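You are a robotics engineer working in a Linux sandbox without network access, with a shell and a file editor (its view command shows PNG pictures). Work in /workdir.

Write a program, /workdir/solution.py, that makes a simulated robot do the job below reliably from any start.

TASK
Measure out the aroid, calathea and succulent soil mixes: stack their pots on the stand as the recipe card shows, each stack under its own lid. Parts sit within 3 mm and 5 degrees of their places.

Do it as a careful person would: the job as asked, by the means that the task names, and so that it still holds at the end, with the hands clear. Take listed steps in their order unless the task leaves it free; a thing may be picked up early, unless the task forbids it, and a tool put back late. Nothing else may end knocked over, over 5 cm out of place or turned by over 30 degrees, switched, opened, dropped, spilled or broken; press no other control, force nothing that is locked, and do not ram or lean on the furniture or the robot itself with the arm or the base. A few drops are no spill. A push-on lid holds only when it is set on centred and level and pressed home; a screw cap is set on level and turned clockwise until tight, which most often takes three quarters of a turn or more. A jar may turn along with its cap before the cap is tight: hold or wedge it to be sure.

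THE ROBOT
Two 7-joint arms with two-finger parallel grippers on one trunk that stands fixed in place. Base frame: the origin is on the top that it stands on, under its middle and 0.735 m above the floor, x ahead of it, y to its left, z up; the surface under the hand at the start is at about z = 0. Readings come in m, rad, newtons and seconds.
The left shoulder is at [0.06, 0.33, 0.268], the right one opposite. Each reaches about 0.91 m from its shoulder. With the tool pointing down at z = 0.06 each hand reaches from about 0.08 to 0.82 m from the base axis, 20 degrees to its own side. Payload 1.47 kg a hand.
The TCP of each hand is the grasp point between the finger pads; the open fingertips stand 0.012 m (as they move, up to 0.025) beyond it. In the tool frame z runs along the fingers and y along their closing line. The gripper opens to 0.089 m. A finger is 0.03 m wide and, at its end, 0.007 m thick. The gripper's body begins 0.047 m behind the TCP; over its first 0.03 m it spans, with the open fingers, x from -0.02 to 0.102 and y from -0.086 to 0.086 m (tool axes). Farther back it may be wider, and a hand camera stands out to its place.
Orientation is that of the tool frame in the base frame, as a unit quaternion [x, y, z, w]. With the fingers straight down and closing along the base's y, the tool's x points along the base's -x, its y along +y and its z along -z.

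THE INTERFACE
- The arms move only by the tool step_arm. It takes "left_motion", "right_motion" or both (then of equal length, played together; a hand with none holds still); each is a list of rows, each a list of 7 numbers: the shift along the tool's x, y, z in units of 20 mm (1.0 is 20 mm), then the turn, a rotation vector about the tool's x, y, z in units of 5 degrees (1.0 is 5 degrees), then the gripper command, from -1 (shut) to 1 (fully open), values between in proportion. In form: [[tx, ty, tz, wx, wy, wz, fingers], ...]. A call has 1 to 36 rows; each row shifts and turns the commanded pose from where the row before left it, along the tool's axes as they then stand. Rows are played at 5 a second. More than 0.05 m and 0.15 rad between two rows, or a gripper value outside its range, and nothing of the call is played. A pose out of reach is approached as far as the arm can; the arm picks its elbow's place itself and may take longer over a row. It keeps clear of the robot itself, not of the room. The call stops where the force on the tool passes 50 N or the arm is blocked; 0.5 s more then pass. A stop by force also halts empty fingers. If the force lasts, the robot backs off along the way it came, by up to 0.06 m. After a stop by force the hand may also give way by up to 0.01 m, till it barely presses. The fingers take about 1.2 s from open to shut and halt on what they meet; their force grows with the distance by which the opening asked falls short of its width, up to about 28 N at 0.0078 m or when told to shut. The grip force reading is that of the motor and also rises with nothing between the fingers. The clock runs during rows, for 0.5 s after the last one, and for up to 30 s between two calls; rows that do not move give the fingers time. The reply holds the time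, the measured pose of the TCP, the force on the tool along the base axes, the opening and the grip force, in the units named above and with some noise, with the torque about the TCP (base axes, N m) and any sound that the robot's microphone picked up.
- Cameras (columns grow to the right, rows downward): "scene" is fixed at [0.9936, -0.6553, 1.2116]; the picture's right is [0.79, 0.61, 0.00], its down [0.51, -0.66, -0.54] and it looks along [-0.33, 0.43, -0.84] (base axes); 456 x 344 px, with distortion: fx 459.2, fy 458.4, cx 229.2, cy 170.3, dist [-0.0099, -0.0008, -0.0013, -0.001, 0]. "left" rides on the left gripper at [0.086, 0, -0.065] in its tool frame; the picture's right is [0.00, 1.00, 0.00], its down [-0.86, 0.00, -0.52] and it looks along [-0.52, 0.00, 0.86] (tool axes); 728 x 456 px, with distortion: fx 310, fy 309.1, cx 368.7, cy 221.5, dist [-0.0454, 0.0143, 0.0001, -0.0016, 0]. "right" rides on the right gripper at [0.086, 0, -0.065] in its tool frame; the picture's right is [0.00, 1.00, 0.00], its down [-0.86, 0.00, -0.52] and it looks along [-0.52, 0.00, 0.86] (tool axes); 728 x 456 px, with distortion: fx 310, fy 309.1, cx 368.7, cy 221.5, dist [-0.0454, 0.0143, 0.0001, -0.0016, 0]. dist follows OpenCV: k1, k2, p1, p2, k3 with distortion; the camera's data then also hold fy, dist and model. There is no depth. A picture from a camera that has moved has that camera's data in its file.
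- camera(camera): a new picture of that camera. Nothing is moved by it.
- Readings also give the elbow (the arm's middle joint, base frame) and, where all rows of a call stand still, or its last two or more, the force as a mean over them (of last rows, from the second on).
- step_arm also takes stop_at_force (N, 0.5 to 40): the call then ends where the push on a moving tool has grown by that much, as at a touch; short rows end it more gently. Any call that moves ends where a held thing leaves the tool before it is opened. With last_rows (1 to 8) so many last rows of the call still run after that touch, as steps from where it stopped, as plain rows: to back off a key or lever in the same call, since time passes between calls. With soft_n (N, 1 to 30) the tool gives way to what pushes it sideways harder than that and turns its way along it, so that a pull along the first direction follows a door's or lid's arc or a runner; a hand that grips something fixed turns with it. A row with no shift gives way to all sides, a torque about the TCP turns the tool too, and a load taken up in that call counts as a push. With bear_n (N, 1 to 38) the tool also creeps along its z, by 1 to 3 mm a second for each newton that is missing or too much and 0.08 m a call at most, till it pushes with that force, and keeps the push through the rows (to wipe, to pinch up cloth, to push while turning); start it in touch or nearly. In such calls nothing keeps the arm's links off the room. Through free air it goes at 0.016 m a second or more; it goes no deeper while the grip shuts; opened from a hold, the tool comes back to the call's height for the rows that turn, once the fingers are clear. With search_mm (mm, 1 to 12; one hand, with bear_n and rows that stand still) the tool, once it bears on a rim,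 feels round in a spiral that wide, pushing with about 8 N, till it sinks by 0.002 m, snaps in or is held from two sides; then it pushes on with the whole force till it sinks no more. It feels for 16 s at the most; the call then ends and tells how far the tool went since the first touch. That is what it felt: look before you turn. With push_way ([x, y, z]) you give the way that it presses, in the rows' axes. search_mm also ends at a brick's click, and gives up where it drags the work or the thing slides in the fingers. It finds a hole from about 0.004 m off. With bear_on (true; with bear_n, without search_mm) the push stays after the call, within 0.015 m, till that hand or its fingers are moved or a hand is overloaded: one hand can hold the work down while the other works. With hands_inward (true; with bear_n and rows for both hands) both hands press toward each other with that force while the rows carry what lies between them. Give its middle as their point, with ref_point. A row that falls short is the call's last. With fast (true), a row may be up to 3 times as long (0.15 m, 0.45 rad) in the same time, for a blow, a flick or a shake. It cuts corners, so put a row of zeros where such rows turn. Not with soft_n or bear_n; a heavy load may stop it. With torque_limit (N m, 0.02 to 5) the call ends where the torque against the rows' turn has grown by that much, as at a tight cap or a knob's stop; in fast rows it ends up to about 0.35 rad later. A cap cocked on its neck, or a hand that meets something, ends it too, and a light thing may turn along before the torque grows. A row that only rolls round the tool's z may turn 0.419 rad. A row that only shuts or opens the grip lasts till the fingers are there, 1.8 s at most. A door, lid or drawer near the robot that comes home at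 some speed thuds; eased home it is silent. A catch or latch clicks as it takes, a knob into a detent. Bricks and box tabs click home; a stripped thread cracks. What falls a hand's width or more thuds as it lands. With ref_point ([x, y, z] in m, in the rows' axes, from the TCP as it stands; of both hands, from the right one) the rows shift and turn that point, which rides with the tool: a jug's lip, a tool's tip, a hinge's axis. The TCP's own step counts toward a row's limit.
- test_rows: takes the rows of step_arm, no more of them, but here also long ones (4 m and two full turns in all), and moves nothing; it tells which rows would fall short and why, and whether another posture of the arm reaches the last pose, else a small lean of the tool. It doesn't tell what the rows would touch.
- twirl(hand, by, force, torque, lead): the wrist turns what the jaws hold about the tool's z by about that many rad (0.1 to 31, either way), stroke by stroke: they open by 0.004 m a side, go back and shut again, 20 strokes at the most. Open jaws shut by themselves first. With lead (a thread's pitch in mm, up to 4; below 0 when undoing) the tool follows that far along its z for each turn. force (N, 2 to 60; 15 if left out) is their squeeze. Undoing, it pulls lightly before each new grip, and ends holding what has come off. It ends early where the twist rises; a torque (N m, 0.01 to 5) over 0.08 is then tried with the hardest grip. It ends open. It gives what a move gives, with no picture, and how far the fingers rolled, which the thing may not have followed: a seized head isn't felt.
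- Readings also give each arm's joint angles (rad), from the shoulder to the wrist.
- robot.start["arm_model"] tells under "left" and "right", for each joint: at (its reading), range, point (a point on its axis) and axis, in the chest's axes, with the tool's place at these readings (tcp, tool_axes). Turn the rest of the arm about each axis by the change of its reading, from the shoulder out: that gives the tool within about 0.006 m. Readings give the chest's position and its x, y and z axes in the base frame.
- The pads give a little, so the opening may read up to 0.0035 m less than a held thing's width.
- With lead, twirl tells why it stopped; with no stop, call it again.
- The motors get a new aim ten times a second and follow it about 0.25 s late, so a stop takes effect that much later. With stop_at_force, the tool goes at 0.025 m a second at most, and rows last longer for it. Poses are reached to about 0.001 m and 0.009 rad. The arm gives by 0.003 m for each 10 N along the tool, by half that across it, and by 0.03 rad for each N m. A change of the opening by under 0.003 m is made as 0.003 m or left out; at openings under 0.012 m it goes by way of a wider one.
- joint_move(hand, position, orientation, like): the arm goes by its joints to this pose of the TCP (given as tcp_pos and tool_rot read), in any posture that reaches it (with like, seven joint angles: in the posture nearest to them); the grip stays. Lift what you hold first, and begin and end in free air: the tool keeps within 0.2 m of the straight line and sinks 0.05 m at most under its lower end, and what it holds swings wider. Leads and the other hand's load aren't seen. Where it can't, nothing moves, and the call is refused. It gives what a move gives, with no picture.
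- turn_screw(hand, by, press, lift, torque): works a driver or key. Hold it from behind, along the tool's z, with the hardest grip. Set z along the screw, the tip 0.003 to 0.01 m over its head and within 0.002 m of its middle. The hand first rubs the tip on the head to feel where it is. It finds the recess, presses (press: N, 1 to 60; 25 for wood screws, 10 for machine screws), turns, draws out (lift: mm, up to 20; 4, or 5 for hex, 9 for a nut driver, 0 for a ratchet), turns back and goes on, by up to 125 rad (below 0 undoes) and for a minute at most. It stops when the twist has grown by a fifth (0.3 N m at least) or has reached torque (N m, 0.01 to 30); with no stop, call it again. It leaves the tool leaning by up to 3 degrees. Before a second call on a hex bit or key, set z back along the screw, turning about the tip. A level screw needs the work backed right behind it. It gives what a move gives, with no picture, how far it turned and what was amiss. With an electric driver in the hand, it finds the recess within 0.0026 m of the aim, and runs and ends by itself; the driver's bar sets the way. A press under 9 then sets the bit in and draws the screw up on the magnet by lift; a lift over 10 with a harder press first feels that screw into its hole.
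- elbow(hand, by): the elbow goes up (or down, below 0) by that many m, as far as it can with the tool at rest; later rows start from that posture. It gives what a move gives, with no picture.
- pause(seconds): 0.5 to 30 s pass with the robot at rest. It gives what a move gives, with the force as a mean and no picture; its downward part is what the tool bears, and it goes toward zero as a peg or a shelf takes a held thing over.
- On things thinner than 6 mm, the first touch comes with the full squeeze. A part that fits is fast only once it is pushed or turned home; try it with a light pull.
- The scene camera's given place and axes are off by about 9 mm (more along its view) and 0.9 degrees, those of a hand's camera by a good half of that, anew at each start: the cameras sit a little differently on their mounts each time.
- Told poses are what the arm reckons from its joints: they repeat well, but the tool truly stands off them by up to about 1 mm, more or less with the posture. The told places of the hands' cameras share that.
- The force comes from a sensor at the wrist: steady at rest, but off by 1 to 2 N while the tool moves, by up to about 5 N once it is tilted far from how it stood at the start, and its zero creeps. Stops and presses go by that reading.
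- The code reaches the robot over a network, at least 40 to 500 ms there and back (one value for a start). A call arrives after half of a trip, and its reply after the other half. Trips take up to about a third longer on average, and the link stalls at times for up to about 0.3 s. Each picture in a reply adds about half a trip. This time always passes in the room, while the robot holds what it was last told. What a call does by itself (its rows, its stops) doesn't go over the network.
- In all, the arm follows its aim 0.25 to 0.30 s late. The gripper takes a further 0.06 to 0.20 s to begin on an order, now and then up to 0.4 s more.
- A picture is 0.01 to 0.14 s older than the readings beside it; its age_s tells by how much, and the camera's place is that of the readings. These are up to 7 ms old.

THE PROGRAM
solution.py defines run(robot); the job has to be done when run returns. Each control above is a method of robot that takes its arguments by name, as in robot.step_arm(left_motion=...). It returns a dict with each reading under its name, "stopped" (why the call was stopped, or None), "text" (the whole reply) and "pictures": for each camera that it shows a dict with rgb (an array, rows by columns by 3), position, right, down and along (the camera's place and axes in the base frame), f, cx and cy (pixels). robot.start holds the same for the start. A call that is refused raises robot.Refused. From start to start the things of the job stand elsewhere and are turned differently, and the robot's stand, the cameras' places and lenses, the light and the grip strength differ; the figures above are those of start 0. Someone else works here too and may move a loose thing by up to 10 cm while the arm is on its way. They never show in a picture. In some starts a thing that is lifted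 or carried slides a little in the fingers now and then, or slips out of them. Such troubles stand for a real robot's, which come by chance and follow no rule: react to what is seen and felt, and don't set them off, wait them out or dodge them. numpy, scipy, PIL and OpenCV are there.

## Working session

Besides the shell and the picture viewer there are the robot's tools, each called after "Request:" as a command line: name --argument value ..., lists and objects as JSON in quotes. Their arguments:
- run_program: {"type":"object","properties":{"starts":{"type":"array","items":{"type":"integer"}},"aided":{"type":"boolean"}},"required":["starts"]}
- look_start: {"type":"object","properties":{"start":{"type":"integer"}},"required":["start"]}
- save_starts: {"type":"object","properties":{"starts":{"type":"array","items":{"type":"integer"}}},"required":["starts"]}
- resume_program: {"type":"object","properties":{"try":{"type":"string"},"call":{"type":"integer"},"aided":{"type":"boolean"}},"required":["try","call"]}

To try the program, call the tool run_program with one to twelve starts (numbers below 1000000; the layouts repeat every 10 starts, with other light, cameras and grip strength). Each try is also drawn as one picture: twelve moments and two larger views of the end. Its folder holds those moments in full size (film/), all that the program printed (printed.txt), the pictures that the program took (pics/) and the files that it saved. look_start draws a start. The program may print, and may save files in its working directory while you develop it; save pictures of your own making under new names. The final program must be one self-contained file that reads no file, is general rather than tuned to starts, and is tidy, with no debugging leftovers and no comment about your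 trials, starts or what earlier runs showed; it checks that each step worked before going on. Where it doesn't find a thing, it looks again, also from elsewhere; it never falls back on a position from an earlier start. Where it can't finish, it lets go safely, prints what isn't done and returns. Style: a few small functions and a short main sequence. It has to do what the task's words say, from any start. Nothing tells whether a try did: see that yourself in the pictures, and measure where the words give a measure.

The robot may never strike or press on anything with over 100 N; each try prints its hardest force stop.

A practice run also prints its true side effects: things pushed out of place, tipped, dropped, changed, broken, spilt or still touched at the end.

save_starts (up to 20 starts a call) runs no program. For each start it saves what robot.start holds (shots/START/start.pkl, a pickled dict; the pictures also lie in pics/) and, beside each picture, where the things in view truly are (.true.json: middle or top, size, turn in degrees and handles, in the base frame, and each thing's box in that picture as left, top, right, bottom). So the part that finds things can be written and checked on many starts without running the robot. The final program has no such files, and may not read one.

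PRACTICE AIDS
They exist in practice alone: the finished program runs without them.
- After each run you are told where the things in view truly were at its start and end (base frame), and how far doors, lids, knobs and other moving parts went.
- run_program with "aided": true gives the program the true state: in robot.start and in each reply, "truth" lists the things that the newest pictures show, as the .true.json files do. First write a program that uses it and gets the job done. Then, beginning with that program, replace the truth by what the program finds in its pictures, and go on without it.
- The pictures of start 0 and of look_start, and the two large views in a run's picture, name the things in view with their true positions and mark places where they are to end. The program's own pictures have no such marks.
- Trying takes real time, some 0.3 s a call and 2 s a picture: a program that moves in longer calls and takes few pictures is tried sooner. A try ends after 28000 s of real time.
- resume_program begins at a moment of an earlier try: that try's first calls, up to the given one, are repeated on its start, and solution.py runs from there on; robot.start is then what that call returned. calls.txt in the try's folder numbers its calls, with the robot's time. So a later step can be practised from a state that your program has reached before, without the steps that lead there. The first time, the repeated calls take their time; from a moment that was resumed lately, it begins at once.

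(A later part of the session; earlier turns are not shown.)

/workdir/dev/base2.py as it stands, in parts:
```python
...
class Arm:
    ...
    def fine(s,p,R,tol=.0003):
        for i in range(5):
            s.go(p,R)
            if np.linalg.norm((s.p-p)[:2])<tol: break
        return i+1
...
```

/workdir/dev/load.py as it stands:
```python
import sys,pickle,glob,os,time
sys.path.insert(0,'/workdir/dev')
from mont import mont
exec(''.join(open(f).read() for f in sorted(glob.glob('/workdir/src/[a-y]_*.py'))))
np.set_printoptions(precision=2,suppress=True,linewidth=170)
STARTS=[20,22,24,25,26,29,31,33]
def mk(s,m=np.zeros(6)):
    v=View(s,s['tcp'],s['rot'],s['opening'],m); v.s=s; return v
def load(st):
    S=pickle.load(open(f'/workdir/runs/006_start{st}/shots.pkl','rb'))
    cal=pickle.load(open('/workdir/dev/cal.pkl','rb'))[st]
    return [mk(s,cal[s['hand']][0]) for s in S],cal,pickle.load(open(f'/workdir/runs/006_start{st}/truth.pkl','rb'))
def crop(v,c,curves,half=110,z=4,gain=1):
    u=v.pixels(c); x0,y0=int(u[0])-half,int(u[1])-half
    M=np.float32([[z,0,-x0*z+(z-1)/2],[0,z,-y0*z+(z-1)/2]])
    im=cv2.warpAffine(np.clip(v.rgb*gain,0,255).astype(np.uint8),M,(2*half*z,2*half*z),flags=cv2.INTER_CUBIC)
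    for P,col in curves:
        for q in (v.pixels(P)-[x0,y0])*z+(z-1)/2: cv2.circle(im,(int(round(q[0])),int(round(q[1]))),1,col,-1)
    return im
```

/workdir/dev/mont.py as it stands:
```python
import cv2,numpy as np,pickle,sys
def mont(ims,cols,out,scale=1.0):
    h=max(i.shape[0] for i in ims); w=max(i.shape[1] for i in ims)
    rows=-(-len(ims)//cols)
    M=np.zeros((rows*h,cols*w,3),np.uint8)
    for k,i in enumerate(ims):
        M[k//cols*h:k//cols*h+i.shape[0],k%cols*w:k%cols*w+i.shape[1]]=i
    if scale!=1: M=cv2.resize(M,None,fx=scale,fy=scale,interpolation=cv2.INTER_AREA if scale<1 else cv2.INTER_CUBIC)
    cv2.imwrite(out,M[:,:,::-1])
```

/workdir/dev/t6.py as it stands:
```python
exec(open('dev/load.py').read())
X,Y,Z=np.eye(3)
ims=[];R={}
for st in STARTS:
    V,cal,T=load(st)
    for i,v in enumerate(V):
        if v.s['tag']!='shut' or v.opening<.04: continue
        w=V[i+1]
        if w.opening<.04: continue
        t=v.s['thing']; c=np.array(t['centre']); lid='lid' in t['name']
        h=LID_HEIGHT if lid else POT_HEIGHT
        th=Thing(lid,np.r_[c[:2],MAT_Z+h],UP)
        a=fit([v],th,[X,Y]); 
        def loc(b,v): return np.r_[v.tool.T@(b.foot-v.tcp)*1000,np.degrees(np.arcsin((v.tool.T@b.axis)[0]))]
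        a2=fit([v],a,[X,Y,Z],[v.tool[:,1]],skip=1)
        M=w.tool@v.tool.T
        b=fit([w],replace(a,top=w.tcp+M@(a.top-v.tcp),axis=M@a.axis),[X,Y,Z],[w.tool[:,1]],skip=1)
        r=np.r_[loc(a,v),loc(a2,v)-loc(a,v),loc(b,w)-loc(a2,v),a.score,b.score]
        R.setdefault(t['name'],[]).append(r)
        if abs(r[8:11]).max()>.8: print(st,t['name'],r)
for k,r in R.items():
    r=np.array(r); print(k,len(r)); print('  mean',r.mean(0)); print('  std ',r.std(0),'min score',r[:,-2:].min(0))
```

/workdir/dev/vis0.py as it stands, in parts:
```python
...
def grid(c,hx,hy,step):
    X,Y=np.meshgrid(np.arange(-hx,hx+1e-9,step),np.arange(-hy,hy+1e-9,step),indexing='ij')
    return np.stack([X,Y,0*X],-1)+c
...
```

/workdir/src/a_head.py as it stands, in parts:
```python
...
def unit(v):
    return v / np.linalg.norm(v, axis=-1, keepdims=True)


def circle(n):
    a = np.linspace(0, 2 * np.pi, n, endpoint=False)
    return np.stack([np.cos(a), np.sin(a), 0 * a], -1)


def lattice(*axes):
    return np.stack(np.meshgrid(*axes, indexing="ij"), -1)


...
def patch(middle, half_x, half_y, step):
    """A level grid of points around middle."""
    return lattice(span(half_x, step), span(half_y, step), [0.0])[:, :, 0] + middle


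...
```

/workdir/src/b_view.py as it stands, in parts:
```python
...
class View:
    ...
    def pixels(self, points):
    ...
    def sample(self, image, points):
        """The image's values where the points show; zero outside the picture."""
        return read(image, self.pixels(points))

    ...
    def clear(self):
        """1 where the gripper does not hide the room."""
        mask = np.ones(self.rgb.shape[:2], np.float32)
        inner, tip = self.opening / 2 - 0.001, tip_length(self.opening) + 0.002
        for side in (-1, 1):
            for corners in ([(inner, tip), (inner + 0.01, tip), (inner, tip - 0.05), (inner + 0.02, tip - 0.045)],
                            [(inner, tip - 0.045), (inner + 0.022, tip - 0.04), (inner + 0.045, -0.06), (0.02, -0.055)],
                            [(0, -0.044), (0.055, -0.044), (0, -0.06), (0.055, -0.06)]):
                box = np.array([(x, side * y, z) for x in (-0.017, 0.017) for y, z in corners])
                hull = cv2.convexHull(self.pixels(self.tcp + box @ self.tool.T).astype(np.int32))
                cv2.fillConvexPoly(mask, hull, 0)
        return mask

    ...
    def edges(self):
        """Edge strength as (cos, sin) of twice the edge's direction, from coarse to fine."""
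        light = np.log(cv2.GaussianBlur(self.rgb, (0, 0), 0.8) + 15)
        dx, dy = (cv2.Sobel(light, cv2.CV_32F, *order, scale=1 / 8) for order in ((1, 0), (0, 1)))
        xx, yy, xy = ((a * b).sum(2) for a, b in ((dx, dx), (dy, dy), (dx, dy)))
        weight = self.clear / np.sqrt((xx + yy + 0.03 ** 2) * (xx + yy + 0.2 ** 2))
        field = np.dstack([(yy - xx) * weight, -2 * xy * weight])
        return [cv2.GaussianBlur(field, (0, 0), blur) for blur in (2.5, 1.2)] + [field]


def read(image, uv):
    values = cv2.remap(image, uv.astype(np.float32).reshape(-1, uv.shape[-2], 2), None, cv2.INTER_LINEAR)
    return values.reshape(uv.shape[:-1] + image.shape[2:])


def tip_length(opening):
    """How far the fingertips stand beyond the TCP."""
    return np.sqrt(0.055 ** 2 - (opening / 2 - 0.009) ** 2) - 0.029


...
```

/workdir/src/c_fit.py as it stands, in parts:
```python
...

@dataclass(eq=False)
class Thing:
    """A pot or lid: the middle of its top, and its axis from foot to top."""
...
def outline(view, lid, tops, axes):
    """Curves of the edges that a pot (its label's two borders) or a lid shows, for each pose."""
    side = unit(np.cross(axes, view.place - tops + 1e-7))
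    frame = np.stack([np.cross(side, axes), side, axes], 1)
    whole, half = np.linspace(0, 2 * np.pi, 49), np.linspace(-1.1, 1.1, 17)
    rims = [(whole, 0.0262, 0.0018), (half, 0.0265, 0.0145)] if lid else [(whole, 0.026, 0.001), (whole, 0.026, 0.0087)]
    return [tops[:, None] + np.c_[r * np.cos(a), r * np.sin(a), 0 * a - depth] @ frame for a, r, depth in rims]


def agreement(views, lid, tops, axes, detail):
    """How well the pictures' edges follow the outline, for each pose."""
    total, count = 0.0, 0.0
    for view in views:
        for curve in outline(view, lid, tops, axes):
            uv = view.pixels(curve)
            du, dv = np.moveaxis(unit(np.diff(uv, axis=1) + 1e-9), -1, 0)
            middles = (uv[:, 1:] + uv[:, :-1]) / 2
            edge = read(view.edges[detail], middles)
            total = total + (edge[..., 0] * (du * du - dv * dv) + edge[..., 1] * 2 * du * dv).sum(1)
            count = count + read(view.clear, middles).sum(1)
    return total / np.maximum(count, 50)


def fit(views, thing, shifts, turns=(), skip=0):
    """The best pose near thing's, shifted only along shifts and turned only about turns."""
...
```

View /workdir/v/a.png

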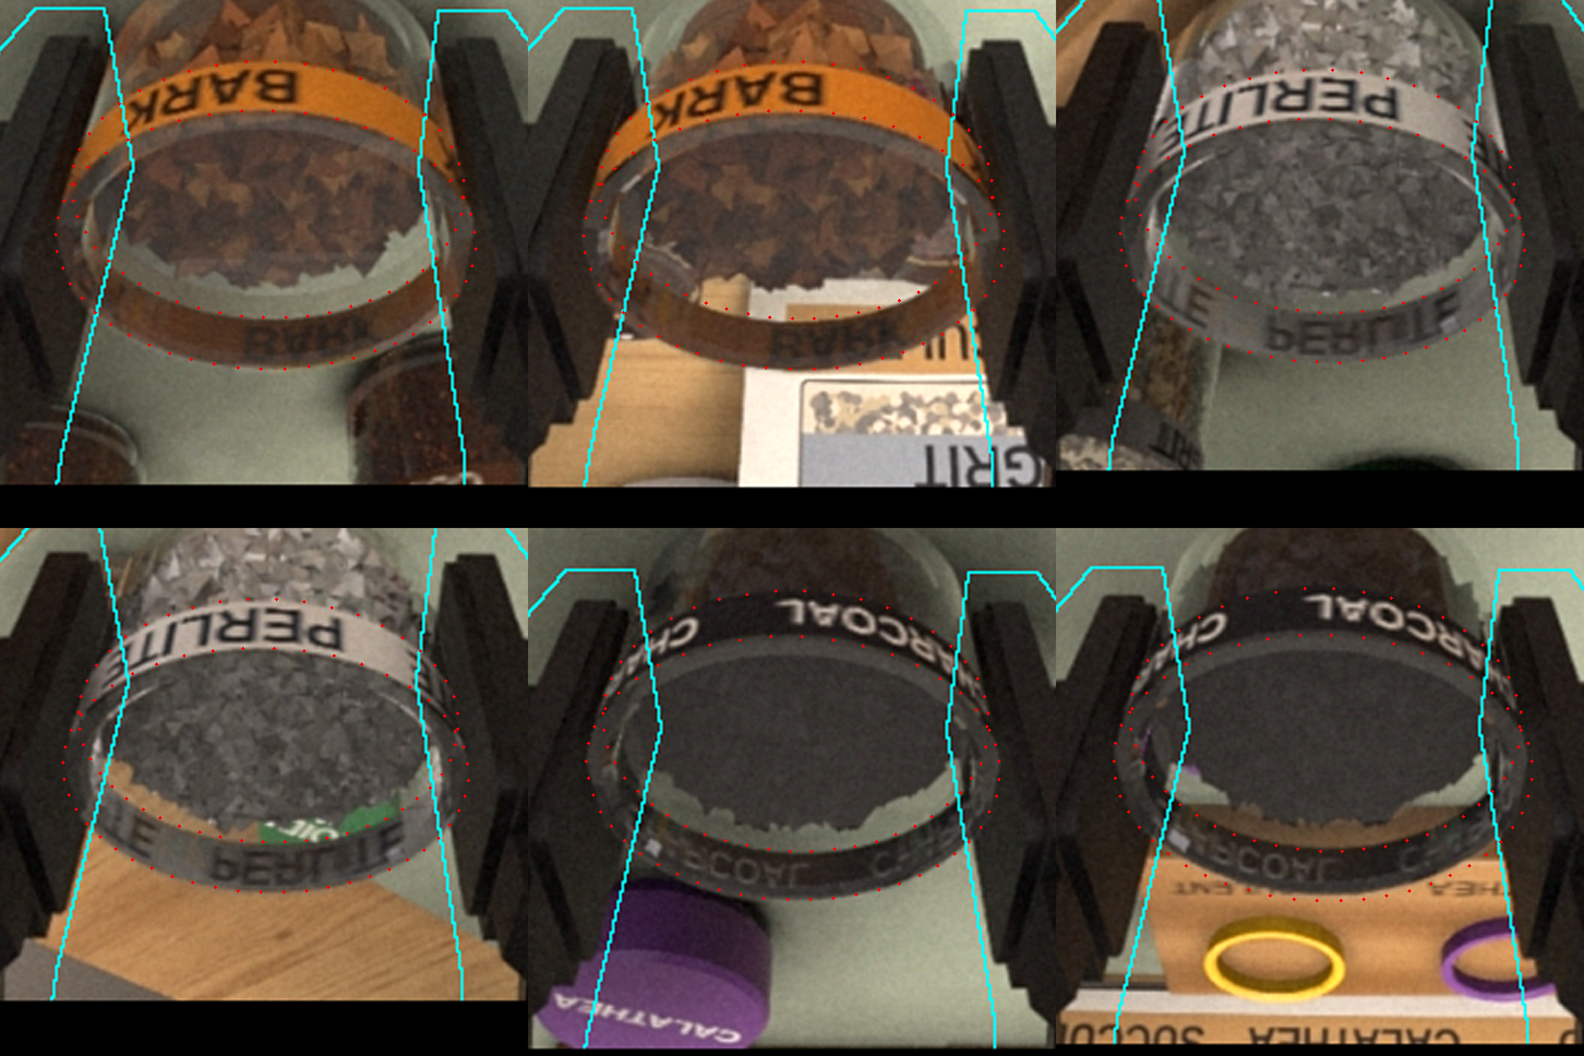

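View /workdir/v/b.png

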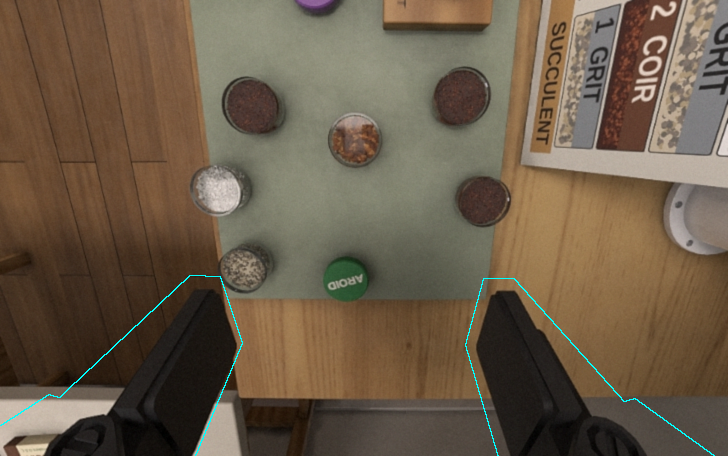

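```bash
cd /workdir; python3 - <<'E'
s=open('src/b_view.py').read()
s=s.replace('''        """1 where the gripper does not hide the room."""
        mask = np.ones(self.rgb.shape[:2], np.float32)
''','''        """1 where the open gripper does not hide the room."""
        mask = np.ones(self.rgb.shape[:2], np.float32)
        if self.opening < 2 * RADIUS + 0.004:
            return mask
''')
open('src/b_view.py','w').write(s)
s=open('src/c_fit.py').read()
a=s.index('    whole, half'); b=s.index('def agreement')
s=s[:a]+'''    curves = []
    for radius, depth, start, end in LID_EDGES if lid else POT_EDGES:
        a = np.radians(np.arange(start, end + 1, 4))
        curves.append(tops[:, None] + np.c_[radius * np.cos(a), radius * np.sin(a), 0 * a - depth] @ frame)
    return curves


'''+s[b:]
s=s.replace('''@dataclass(eq=False)''','''# Visible arcs: radius, depth under the top, and from and to which angle off the camera's side.
POT_EDGES = [(0.026, 0.001, -70, 70), (0.026, 0.001, 70, 290), (0.026, 0.0087, -70, 70), (0.026, 0.0087, 110, 250)]
LID_EDGES = [(0.0262, 0.0018, -70, 70), (0.0262, 0.0018, 70, 290), (0.0265, 0.0145, -60, 60)]


@dataclass(eq=False)''')
open('src/c_fit.py','w').write(s)
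E
cat > dev/t7.py <<'E'
exec(open('dev/load.py').read())
X,Y,Z=np.eye(3)
D={True:[],False:[]}
for st in STARTS:
    V,cal,T=load(st)
    for i,v in enumerate(V):
        if v.s['tag'] not in('shut','around','held') or v.opening<.04: continue
        t=v.s['thing']; c=np.array(t['centre']); lid='lid' in t['name']
        h=LID_HEIGHT if lid else POT_HEIGHT
        if v.s['tag']=='held': continue
        a=fit([v],Thing(lid,np.r_[c[:2],MAT_Z+h],UP),[X,Y]); v.edges[0]=v.edges[1]=None
        D[lid].append((v,a,v.s['tag']))
POT0,LID0=list(POT_EDGES),list(LID_EDGES)
ims=[]
for lid in (False,True):
  for e in (LID0 if lid else POT0):
    rs=np.arange(.023,.0281,.0002); ds=e[1]+np.arange(-.003,.0031,.0002)
    M=np.zeros((len(ds),len(rs)))
    for v,a,tag in D[lid][::2 if not lid else 1]:
        for j,r in enumerate(rs):
            POT_EDGES=LID_EDGES=[(r,0,e[2],e[3])]
            tops=a.top-ds[:,None]*UP
            M[:,j]+=agreement([v],lid,tops,np.tile(UP,(len(ds),1)),2)
    i,j=np.unravel_index(M.argmax(),M.shape); print(lid,e,'best r %.4f d %.4f'%(rs[j],ds[i]),'at r=.026: d %.4f'%ds[M[:,15].argmax()],M[:,15].max()/M.max())
    ims.append(cv2.resize(cv2.applyColorMap((np.clip(M/M.max(),0,1)**2*255).astype(np.uint8),cv2.COLORMAP_JET)[:,:,::-1],None,fx=8,fy=8,interpolation=0))
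mont(ims,4,'v/a.png')
E
python3 dev/t7.py
```

```text
False (0.026, 0.001, -70, 70) best r 0.0262 d 0.0008 at r=.026: d 0.0012 0.989234913174413
False (0.026, 0.001, 70, 290) best r 0.0260 d 0.0012 at r=.026: d 0.0012 1.0
False (0.026, 0.0087, -70, 70) best r 0.0260 d 0.0087 at r=.026: d 0.0087 1.0
False (0.026, 0.0087, 110, 250) best r 0.0254 d 0.0081 at r=.026: d 0.0085 0.9922219435149813
True (0.0262, 0.0018, -70, 70) best r 0.0264 d 0.0018 at r=.026: d 0.0024 0.9749701870502402
True (0.0262, 0.0018, 70, 290) best r 0.0248 d 0.0004 at r=.026: d 0.0014 0.9714418680623634
True (0.0265, 0.0145, -60, 60) best r 0.0264 d 0.0175 at r=.026: d 0.0175 0.9465241481490944
```

```bash
cd /workdir; python3 - <<'E'
s=open('src/c_fit.py').read()
a=s.index('POT_EDGES ='); b=s.index('@dataclass')
s=s[:a]+'''POT_EDGES = [(0.026, 0.0012, 0, 360), (0.026, 0.0087, -72, 72), (0.026, 0.0085, 108, 252)]
LID_EDGES = [(0.0263, 0.0017, 0, 360), (0.0265, 0.0142, -60, 60)]


'''+s[b:]
open('src/c_fit.py','w').write(s)
s=open('dev/t6.py').read()
s=s.replace("a2=fit([v],a,[X,Y,Z],[v.tool[:,1]],skip=1)","ray=unit(a.top-v.place); a2=fit([v],a,[3*ray,np.cross(ray,v.tool[:,1]),v.tool[:,1]],[v.tool[:,1]],skip=1)")
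s=s.replace("axis=M@a.axis),[X,Y,Z],","axis=M@a.axis),[3*M@ray,M@np.cross(ray,v.tool[:,1]),w.tool[:,1]],")
s=s.replace("loc(b,w)-loc(a2,v)","loc(b,w)-loc(a,v)").replace(">.8:",">1.2:")
open('dev/t6.py','w').write(s)
E
python3 dev/t6.py
```

```text
20 charcoal pot [ 0.21  0.34 34.6   0.1   0.21 -0.   -0.   -0.33 -1.35 -0.46  0.34  0.44  0.71  0.7 ]
20 coco coir pot [ 0.81  0.26 29.   -0.11 -1.61  0.25  1.14  0.33 -2.06  0.    1.47  0.55  0.53  0.66]
20 orchid bark pot [-3.4   0.08 31.01 -0.19 -1.78 -0.14  1.38  0.   -1.73  0.01  1.46  0.    0.52  0.65]
25 orchid bark pot [ 0.67  1.2  30.2  -0.11  1.46 -0.57 -1.7   0.44  1.32 -0.62 -1.32  0.22  0.55  0.68]
25 perlite pot [-2.21  0.7  29.8   0.11  2.47 -0.01 -2.01 -0.33  1.98 -0.26 -1.63 -0.    0.44  0.61]
25 grit pot [ 6.43  1.16 32.28 -0.15  2.47 -0.63 -1.71  0.    1.8  -0.42 -1.75  0.11  0.41  0.62]
25 coco coir pot [-3.08  0.12 29.89  0.27 -0.49 -0.02  0.32 -0.33 -1.4   0.37  0.46  0.11  0.52  0.65]
25 calathea lid [ 0.29  0.24 30.3   0.11 -1.09  0.12  0.92  0.88 -2.51  0.32  2.46  1.43  0.53  0.55]
26 charcoal pot [ 4.8  -0.2  33.5   0.   -0.6  -0.02  0.45  0.   -1.59 -0.19  0.88  0.    0.56  0.63]
26 calathea lid [ 6.35 -0.7  31.71  0.15 -0.86 -0.17  0.72  0.88 -2.54 -0.06  2.22  2.09  0.45  0.5 ]
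29 charcoal pot [ 0.46  0.23 34.6  -0.16 -0.28  0.    0.39  0.   -1.58  0.41  1.18  0.33  0.71  0.67]
29 calathea lid [ 0.24 -0.15 36.2   0.01 -1.03 -0.04  0.98  0.88 -1.35  0.56  0.9   0.99  0.54  0.55]
33 aroid lid [ 1.08  0.75 35.9  -0.09 -1.09 -0.2   0.92  0.88 -1.32  0.1   0.8   0.66  0.5   0.63]
33 calathea lid [ 5.49  0.11 32.39 -0.11 -1.13  0.1   1.    1.21 -1.6  -0.35  2.08  1.32  0.48  0.49]
orchid bark pot 14
  mean [-2.12  0.22 30.71  0.05 -0.51 -0.08  0.25  0.2  -0.23 -0.1   0.04  0.05  0.57  0.65]
  std  [2.58 0.45 1.2  0.16 0.82 0.15 0.73 0.24 0.71 0.28 0.58 0.21 0.05 0.03] min score [0.47 0.6 ]
perlite pot 15
  mean [ 1.    0.39 32.99  0.04  0.36  0.   -0.18 -0.24  0.17  0.04  0.08 -0.12  0.51  0.62]
  std  [2.83 0.53 1.92 0.15 0.8  0.07 0.64 0.34 0.7  0.17 0.65 0.26 0.05 0.04] min score [0.41 0.56]
charcoal pot 8
  mean [ 1.66  0.2  33.6   0.03 -0.07  0.    0.05 -0.01 -0.78 -0.06  0.5   0.22  0.64  0.67]
  std  [2.11 0.35 1.37 0.12 0.75 0.01 0.58 0.41 0.68 0.37 0.66 0.17 0.07 0.03] min score [0.54 0.63]
aroid lid 7
  mean [ 1.04  0.37 33.4  -0.03 -0.66 -0.03  0.38  0.8  -0.72 -0.12  0.43  0.63  0.54  0.66]
  std  [1.88 0.57 2.54 0.15 0.42 0.07 0.55 0.19 0.56 0.29 0.68 0.13 0.03 0.04] min score [0.5  0.62]
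coco coir pot 10
  mean [-0.17  0.31 30.96  0.2  -0.63  0.04  0.43  0.17 -0.88  0.06  0.6   0.34  0.58  0.65]
  std  [2.53 0.45 1.23 0.16 0.47 0.08 0.33 0.27 0.56 0.2  0.34 0.27 0.05 0.02] min score [0.52 0.62]
grit pot 10
  mean [ 1.84  0.42 32.11  0.05 -0.04 -0.04  0.05  0.03 -0.14  0.    0.21  0.08  0.52  0.61]
  std  [3.07 0.37 1.46 0.16 0.9  0.21 0.62 0.27 0.75 0.22 0.72 0.23 0.06 0.02] min score [0.41 0.56]
calathea lid 5
  mean [ 2.63 -0.04 33.24  0.05 -1.01 -0.03  0.87  0.97 -1.8   0.09  1.71  1.28  0.5   0.53]
  std  [2.71 0.37 2.28 0.09 0.1  0.12 0.13 0.13 0.63 0.31 0.67 0.51 0.03 0.03] min score [0.45 0.49]
```

```bash
cd /workdir; python3 - <<'E'
s=open('src/b_view.py').read()
a=s.index('        light = np.log'); b=s.index('        return [cv2.Gauss')
s=s[:a]+'        field = edge_field(self.rgb) * self.clear[..., None]\n'+s[b:]
s=s.replace('''        """Edge strength as (cos, sin) of twice the edge's direction, from coarse to fine."""''','''        """The edge field, from coarse to fine."""''')
s=s.replace('''def tip_length(''','''def edge_field(rgb):
    """Edge strength (0 to 1) times the cosine and sine of twice the edge's direction."""
    light = np.log(cv2.GaussianBlur(rgb, (0, 0), 0.8) + 15)
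    dx, dy = (cv2.Sobel(light, cv2.CV_32F, *order, scale=1 / 8) for order in ((1, 0), (0, 1)))
    xx, yy, xy = ((a * b).sum(2) for a, b in ((dx, dx), (dy, dy), (dx, dy)))
    return np.dstack([yy - xx, -2 * xy]) / np.sqrt((xx + yy + 0.03 ** 2) * (xx + yy + 0.2 ** 2))[..., None]


def tip_length(''')
open('src/b_view.py','w').write(s)
E
cat > dev/t8.py <<'E'
exec(open('dev/load.py').read())
def roundness(views,grid):
    x,y,_=np.moveaxis(patch(0,.033,.033,.0015),-1,0)
    r2=x*x+y*y+1e-12; w=np.exp(-((np.sqrt(r2)-RADIUS+.0005)/.002)**2); w/=w.sum()
    ks=[w*(x*x-y*y)/r2,-w*2*x*y/r2]
    tot=cnt=0
    for v in views:
        c=cv2.erode(v.sample(v.clear,grid),np.ones((5,5)))
        f=edge_field(v.sample(v.rgb,grid))*c[...,None]
        tot=tot+sum(cv2.filter2D(f[...,i],-1,ks[i]) for i in (0,1)); cnt=cnt+cv2.filter2D(c,-1,w)
    return tot/np.maximum(cnt,1)
ims=[]
for st in STARTS:
    V,cal,T=load(st)
    vs=[v for v in V if v.s['tag']=='survey']
    t0=time.time()
    ms=[roundness(vs,patch([.47,.05,z],.24,.62,.0015)) for z in (.043,.027)]
    print(time.time()-t0)
    m=np.dstack([ms[0],ms[1],ms[1]]); im=(np.clip(m/.4,0,1)*255).astype(np.uint8).copy()
    for t in T: cv2.circle(im,(int((t['centre'][1]-.05+.62)/.0015),int((t['centre'][0]-.47+.24)/.0015)),12,(0,255,0),1)
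    ims.append(im)
mont(ims,2,'v/a.png')
E
python3 dev/t8.py
```

```text
0.9371681213378906
0.8347558975219727
0.7240734100341797
0.7174806594848633
0.7165207862854004
0.7181727886199951
0.7247664928436279
0.7317488193511963
```

View /workdir/v/a.png

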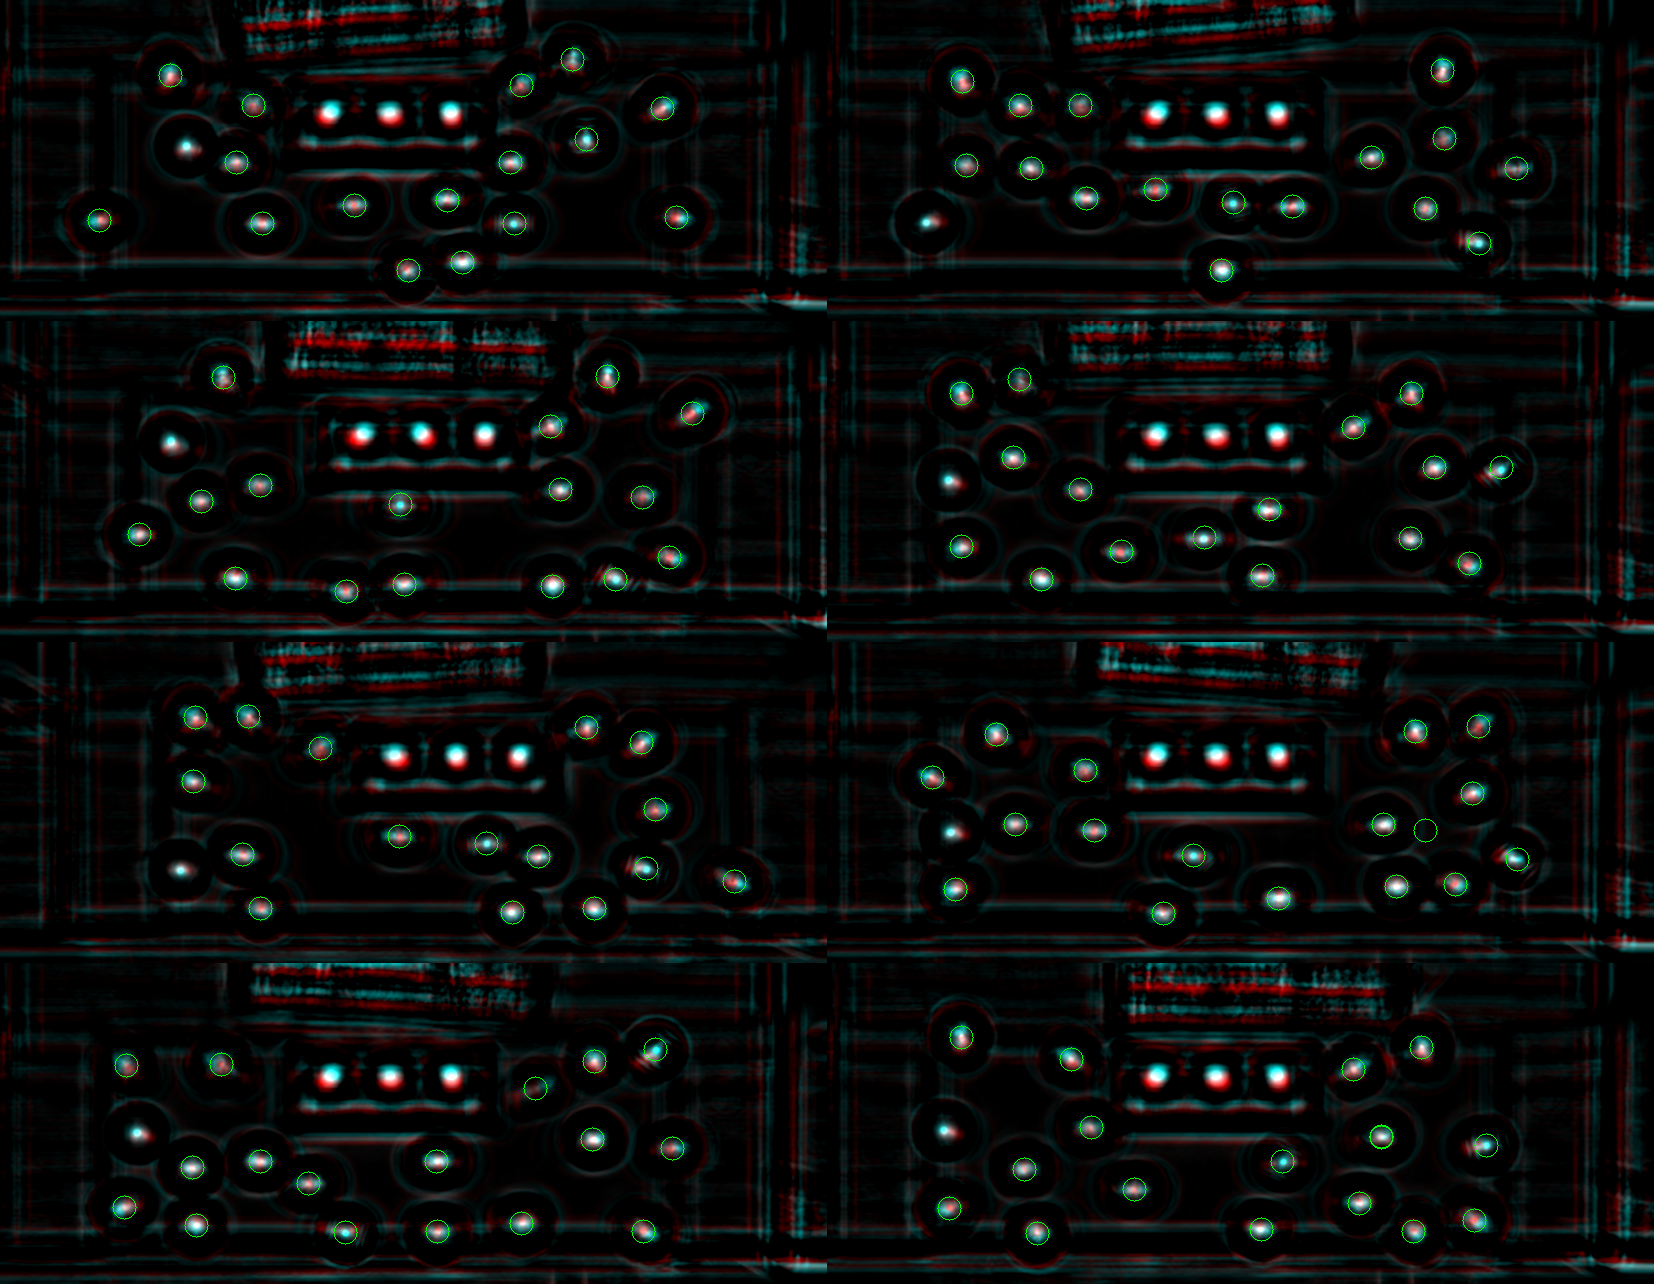

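```bash
cd /workdir; cat >> src/c_fit.py <<'E'

def round_places(views, grid, threshold):
    """The points of a level 1.5 mm grid around which the pictures show a pot-sized circle, best first."""
    x, y, _ = np.moveaxis(patch(0, 0.033, 0.033, 0.0015), -1, 0)
    angle, ring = np.arctan2(y, x), np.exp(-((np.hypot(x, y) - RADIUS + 0.0005) / 0.002) ** 2)
    seen = [cv2.erode(view.sample(view.clear, grid), np.ones((5, 5))) for view in views]
    field = sum(edge_field(view.sample(view.rgb, grid)) * mask[..., None] for view, mask in zip(views, seen))
    votes = []
    for sector in (0, np.pi / 3, 2 * np.pi / 3):
        weight = ring * np.cos(angle - sector) ** 8
        weight /= weight.sum()
        along = (cv2.filter2D(field[..., 0], -1, weight * np.cos(2 * angle))
                 - cv2.filter2D(field[..., 1], -1, weight * np.sin(2 * angle)))
        votes.append(along / np.maximum(cv2.filter2D(sum(seen), -1, weight), 1))
    votes = np.min(votes, 0)
    peaks = (votes == cv2.dilate(votes, np.ones((25, 25)))) & (votes > threshold)
    return grid[peaks][np.argsort(-votes[peaks])], np.sort(votes[peaks])[::-1]

E
cat > dev/t8.py <<'E'
exec(open('dev/load.py').read())
for st in STARTS:
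    V,cal,T=load(st)
    vs=[v for v in V if v.s['tag']=='survey']
    C=np.array([t['centre'] for t in T]+list(cal['left'][1]))[:,:2]
    for z in (.043,.036,.027):
        P,s=round_places(vs,patch([.47,.05,z],.24,.62,.0015),.03)
        d=np.linalg.norm(P[:,None,:2]-C,axis=2)
        print(st,z,'true',np.sort(s[d.min(1)<.015])[:4],'missed',(d.min(0)>.015).sum(),'false',s[d.min(1)>.015][:5],(d.min(1)>.015).sum())
E
python3 dev/t8.py
```

```text
20 0.043 true [0.19 0.2  0.22 0.31] missed 0 false [0.26 0.24 0.19 0.19 0.18] 83
20 0.036 true [0.26 0.28 0.3  0.3 ] missed 0 false [0.38 0.25 0.18 0.17 0.16] 77
20 0.027 true [0.22 0.23 0.24 0.26] missed 0 false [0.65 0.23 0.16 0.15 0.15] 84
22 0.043 true [0.19 0.21 0.22 0.28] missed 1 false [0.29 0.23 0.22 0.21 0.15] 74
22 0.036 true [0.23 0.23 0.25 0.26] missed 0 false [0.36 0.23 0.16 0.15 0.13] 75
22 0.027 true [0.19 0.22 0.22 0.23] missed 0 false [0.6  0.2  0.17 0.15 0.14] 73
24 0.043 true [0.19 0.24 0.28 0.29] missed 0 false [0.31 0.22 0.2  0.2  0.16] 92
24 0.036 true [0.24 0.31 0.32 0.35] missed 0 false [0.45 0.21 0.21 0.18 0.17] 92
24 0.027 true [0.24 0.25 0.28 0.29] missed 0 false [0.65 0.23 0.19 0.19 0.19] 96
25 0.043 true [0.2  0.32 0.34 0.35] missed 1 false [0.29 0.28 0.24 0.18 0.18] 83
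25 0.036 true [0.18 0.31 0.33 0.35] missed 0 false [0.4  0.24 0.18 0.17 0.14] 81
25 0.027 true [0.16 0.22 0.26 0.28] missed 0 false [0.61 0.14 0.13 0.13 0.13] 76
26 0.043 true [0.19 0.29 0.31 0.34] missed 0 false [0.27 0.2  0.19 0.19 0.19] 83
26 0.036 true [0.26 0.29 0.29 0.32] missed 0 false [0.39 0.21 0.17 0.16 0.13] 77
26 0.027 true [0.23 0.24 0.25 0.26] missed 0 false [0.6  0.15 0.14 0.13 0.11] 77
29 0.043 true [0.25 0.27 0.33 0.35] missed 1 false [0.27 0.24 0.23 0.2  0.16] 82
29 0.036 true [0.28 0.32 0.33 0.36] missed 1 false [0.37 0.21 0.2  0.2  0.15] 73
29 0.027 true [0.24 0.25 0.26 0.3 ] missed 1 false [0.61 0.18 0.18 0.17 0.12] 74
31 0.043 true [0.15 0.23 0.26 0.28] missed 1 false [0.33 0.29 0.23 0.16 0.15] 73
31 0.036 true [0.14 0.22 0.27 0.29] missed 0 false [0.4  0.26 0.16 0.15 0.14] 76
31 0.027 true [0.09 0.13 0.17 0.22] missed 0 false [0.64 0.23 0.15 0.15 0.12] 78
33 0.043 true [0.15 0.31 0.34 0.37] missed 1 false [0.29 0.29 0.22 0.21 0.17] 69
33 0.036 true [0.23 0.3  0.32 0.37] missed 0 false [0.42 0.24 0.2  0.18 0.16] 73
33 0.027 true [0.25 0.25 0.28 0.29] missed 0 false [0.62 0.23 0.18 0.17 0.16] 80
```

```bash
cd /workdir; cat > dev/v1.py <<'E'
exec(open('dev/load.py').read())
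ims=[]
for st in (20,26,31):
    V,cal,T=load(st)
    ims+=[v.rgb.astype(np.uint8) for v in V if v.s['tag']=='card']
mont(ims,2,'v/a.png')
E
python3 dev/v1.py
```

```text
(no output)
```

View /workdir/v/a.png

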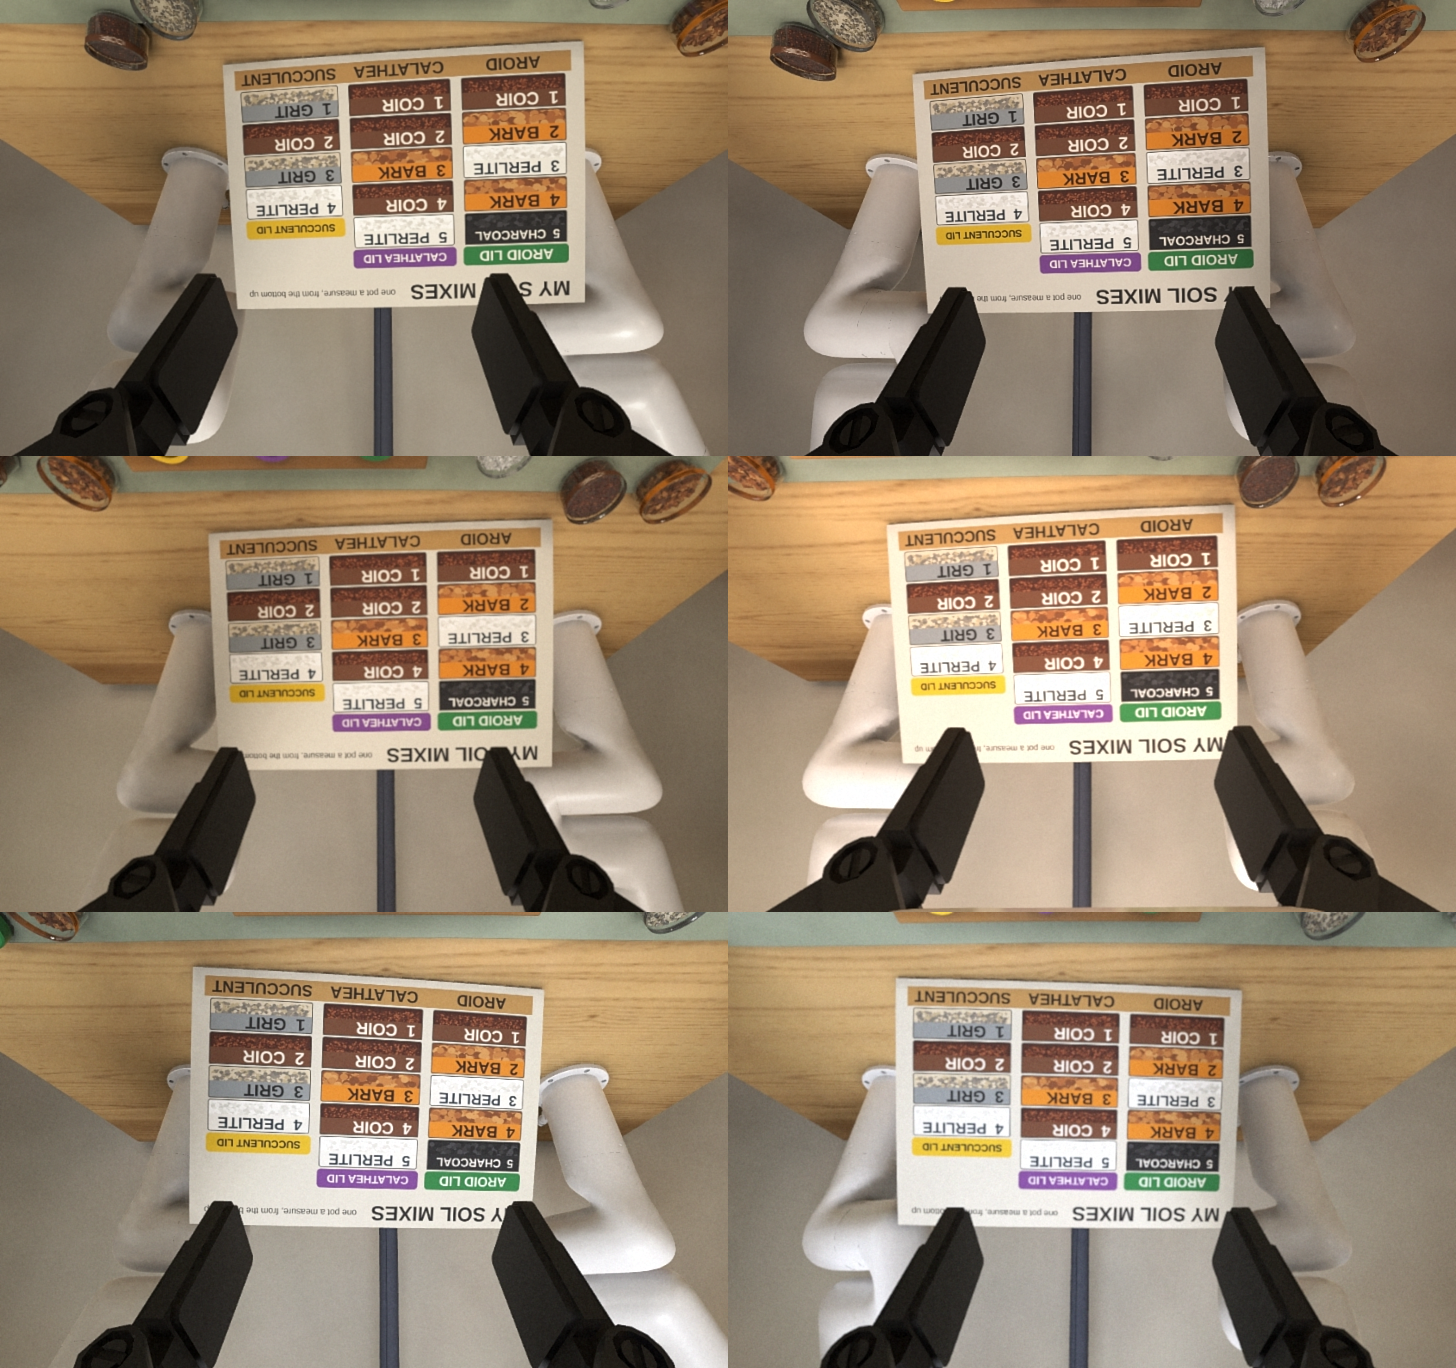

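```bash
cd /workdir; cat > dev/t9.py <<'E'
exec(open('dev/load.py').read())
def cardpts(q,uv):
    x,y,yaw,lean=q[:4]
    across=np.array([-np.sin(yaw),np.cos(yaw),0]); back=np.array([-np.cos(yaw),-np.sin(yaw),0])
    up=back*np.sin(lean)+UP*np.cos(lean)
    return np.array([x,y,0])+uv[...,:1]*across+uv[...,1:]*up
C={20:[[(224,65),(583,41),(585,301),(238,309)],[(913-728,73),(1265-728,47),(1270-728,307),(929-728,313)]],
26:[[(209,533-456),(551,519-456),(551,766-456),(218,766-456)],[(890-728,519-456),(1235-728,505-456),(1238-728,758-456),(903-728,763-456)]],
31:[[(193,966-912),(544,989-912),(532,1228-912),(190,1224-912)],[(896-728,978-912),(1241-728,990-912),(1232-728,1228-912),(898-728,1224-912)]]}
ims=[]
for st in C:
    V,cal,T=load(st); vs=[v for v in V if v.s['tag']=='card']
    def res(q):
        w,l=q[4:]
        P=cardpts(q,np.array([[w/2,0],[-w/2,0],[-w/2,l],[w/2,l]]))
        return np.concatenate([(v.pixels(P)-np.array(c)).ravel() for v,c in zip(vs,C[st])])
    f=least_squares(res,[.3,0,0,.5,.36,.3],loss='soft_l1'); print(st,f.x*[1000,1000,57.3,57.3,1000,1000],abs(f.fun).max(),cal['left'][1][1])
    g=lattice(np.arange(.32,-.02,-.0007),np.arange(-.2,.2,.0007))[...,::-1]
    im=vs[1].sample(vs[1].rgb,cardpts(f.x,g)).astype(np.uint8).copy()
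    for k in np.arange(0,.31,.02): cv2.putText(im,'-%d'%round(k*1000),(0,int((.32-k)/.0007)+4),0,.35,(0,0,255))
    for k in np.arange(-.18,.19,.04): cv2.putText(im,'|%d'%round(k*1000),(int((.2+k)/.0007)-1,475),0,.35,(0,0,255))
    ims.append(im)
mont(ims,2,'v/a.png',1.3)
E
python3 dev/t9.py
```

```text
20 [286.77 -10.62   4.31  29.82 424.12 303.92] 0.971679995864406 [0.4  0.02 0.04]
26 [280.16  18.28   2.44  29.36 421.62 303.11] 3.0599279702788635 [0.4  0.12 0.04]
31 [273.13  15.86  -2.47  37.08 449.98 320.92] 21.722265942853653 [0.4  0.02 0.04]
```

View /workdir/v/a.png

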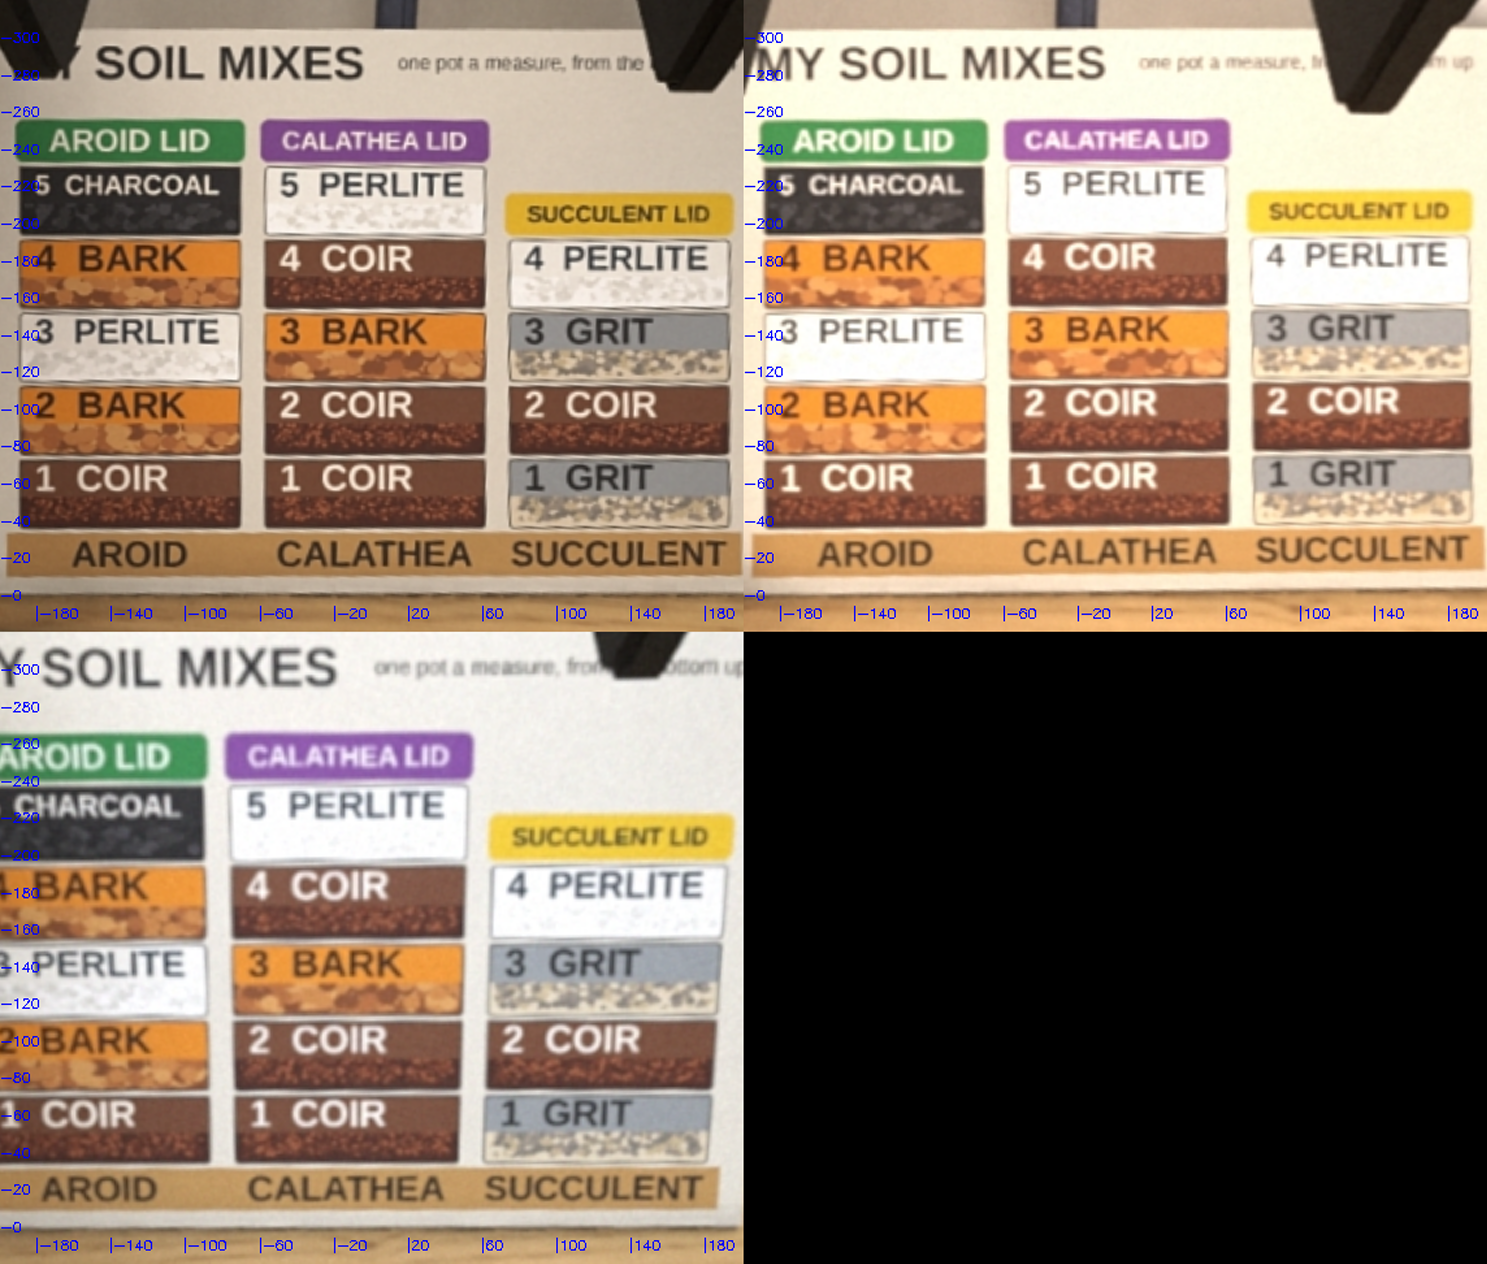

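```bash
cd /workdir; ls runs/006_start31; head -c 1500 runs/006_start31/printed.txt; head -40 runs/006_start31/calls.txt | cut -c1-200; grep -n -i "force\|stop" runs/006_start31/calls.txt | cut -c1-250 | head -20
```

```text
calls.txt
film
film.png
pics
printed.txt
shots.pkl
solution.py
truth.pkl
LOST {'name': 'orchid bark pot', 'centre': [0.377, 0.321, 0.027], 'size': [0.052, 0.052, 0.036], 'yaw': 36.0, 'tilt': 0, 'foot_top_z': [0.009, 0.045]} None
1 3.2 s step_arm
2 6.4 s step_arm
3 7.7 s step_arm
4 7.8 s camera
5 11.1 s step_arm
6 11.2 s camera
7 13.5 s step_arm
8 13.7 s camera
9 15.8 s step_arm
10 15.9 s camera
11 18.4 s step_arm
12 18.5 s camera
13 20.2 s step_arm
14 20.3 s camera
15 22.6 s step_arm
16 22.8 s camera
17 25.3 s step_arm
18 25.4 s camera
19 27.9 s step_arm
20 28.0 s camera
21 30.4 s step_arm
22 30.6 s camera
23 32.7 s step_arm
24 32.8 s camera
25 36.1 s step_arm
26 38.3 s step_arm
27 38.5 s camera
28 39.8 s step_arm
29 39.9 s camera
30 43.4 s step_arm
31 43.5 s camera
32 46.8 s step_arm
33 47.0 s camera
34 48.2 s step_arm
35 48.4 s camera
36 50.9 s step_arm
37 51.9 s step_arm
38 54.1 s step_arm
39 54.2 s camera
40 55.5 s step_arm
```

```bash
cd /workdir; cat > dev/v1.py <<'E'
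exec(open('dev/load.py').read())
V,cal,T=load(31)
ims=[]
for i,v in enumerate(V):
    if v.s['tag'] in('survey','card','cal'):
        g=patch([.33,.02,0.0],.11,.3,.0015); im=v.sample(v.rgb,g).astype(np.uint8).copy()
        cv2.putText(im,'%d %s %s'%(i,v.s['hand'],v.s['tag']),(5,140),0,.5,(255,0,0),1); im[int((.28-.22)/.0015),::3]=(0,0,255); ims.append(im)
mont(ims,4,'v/a.png')
E
python3 dev/v1.py
```

```text
(no output)
```

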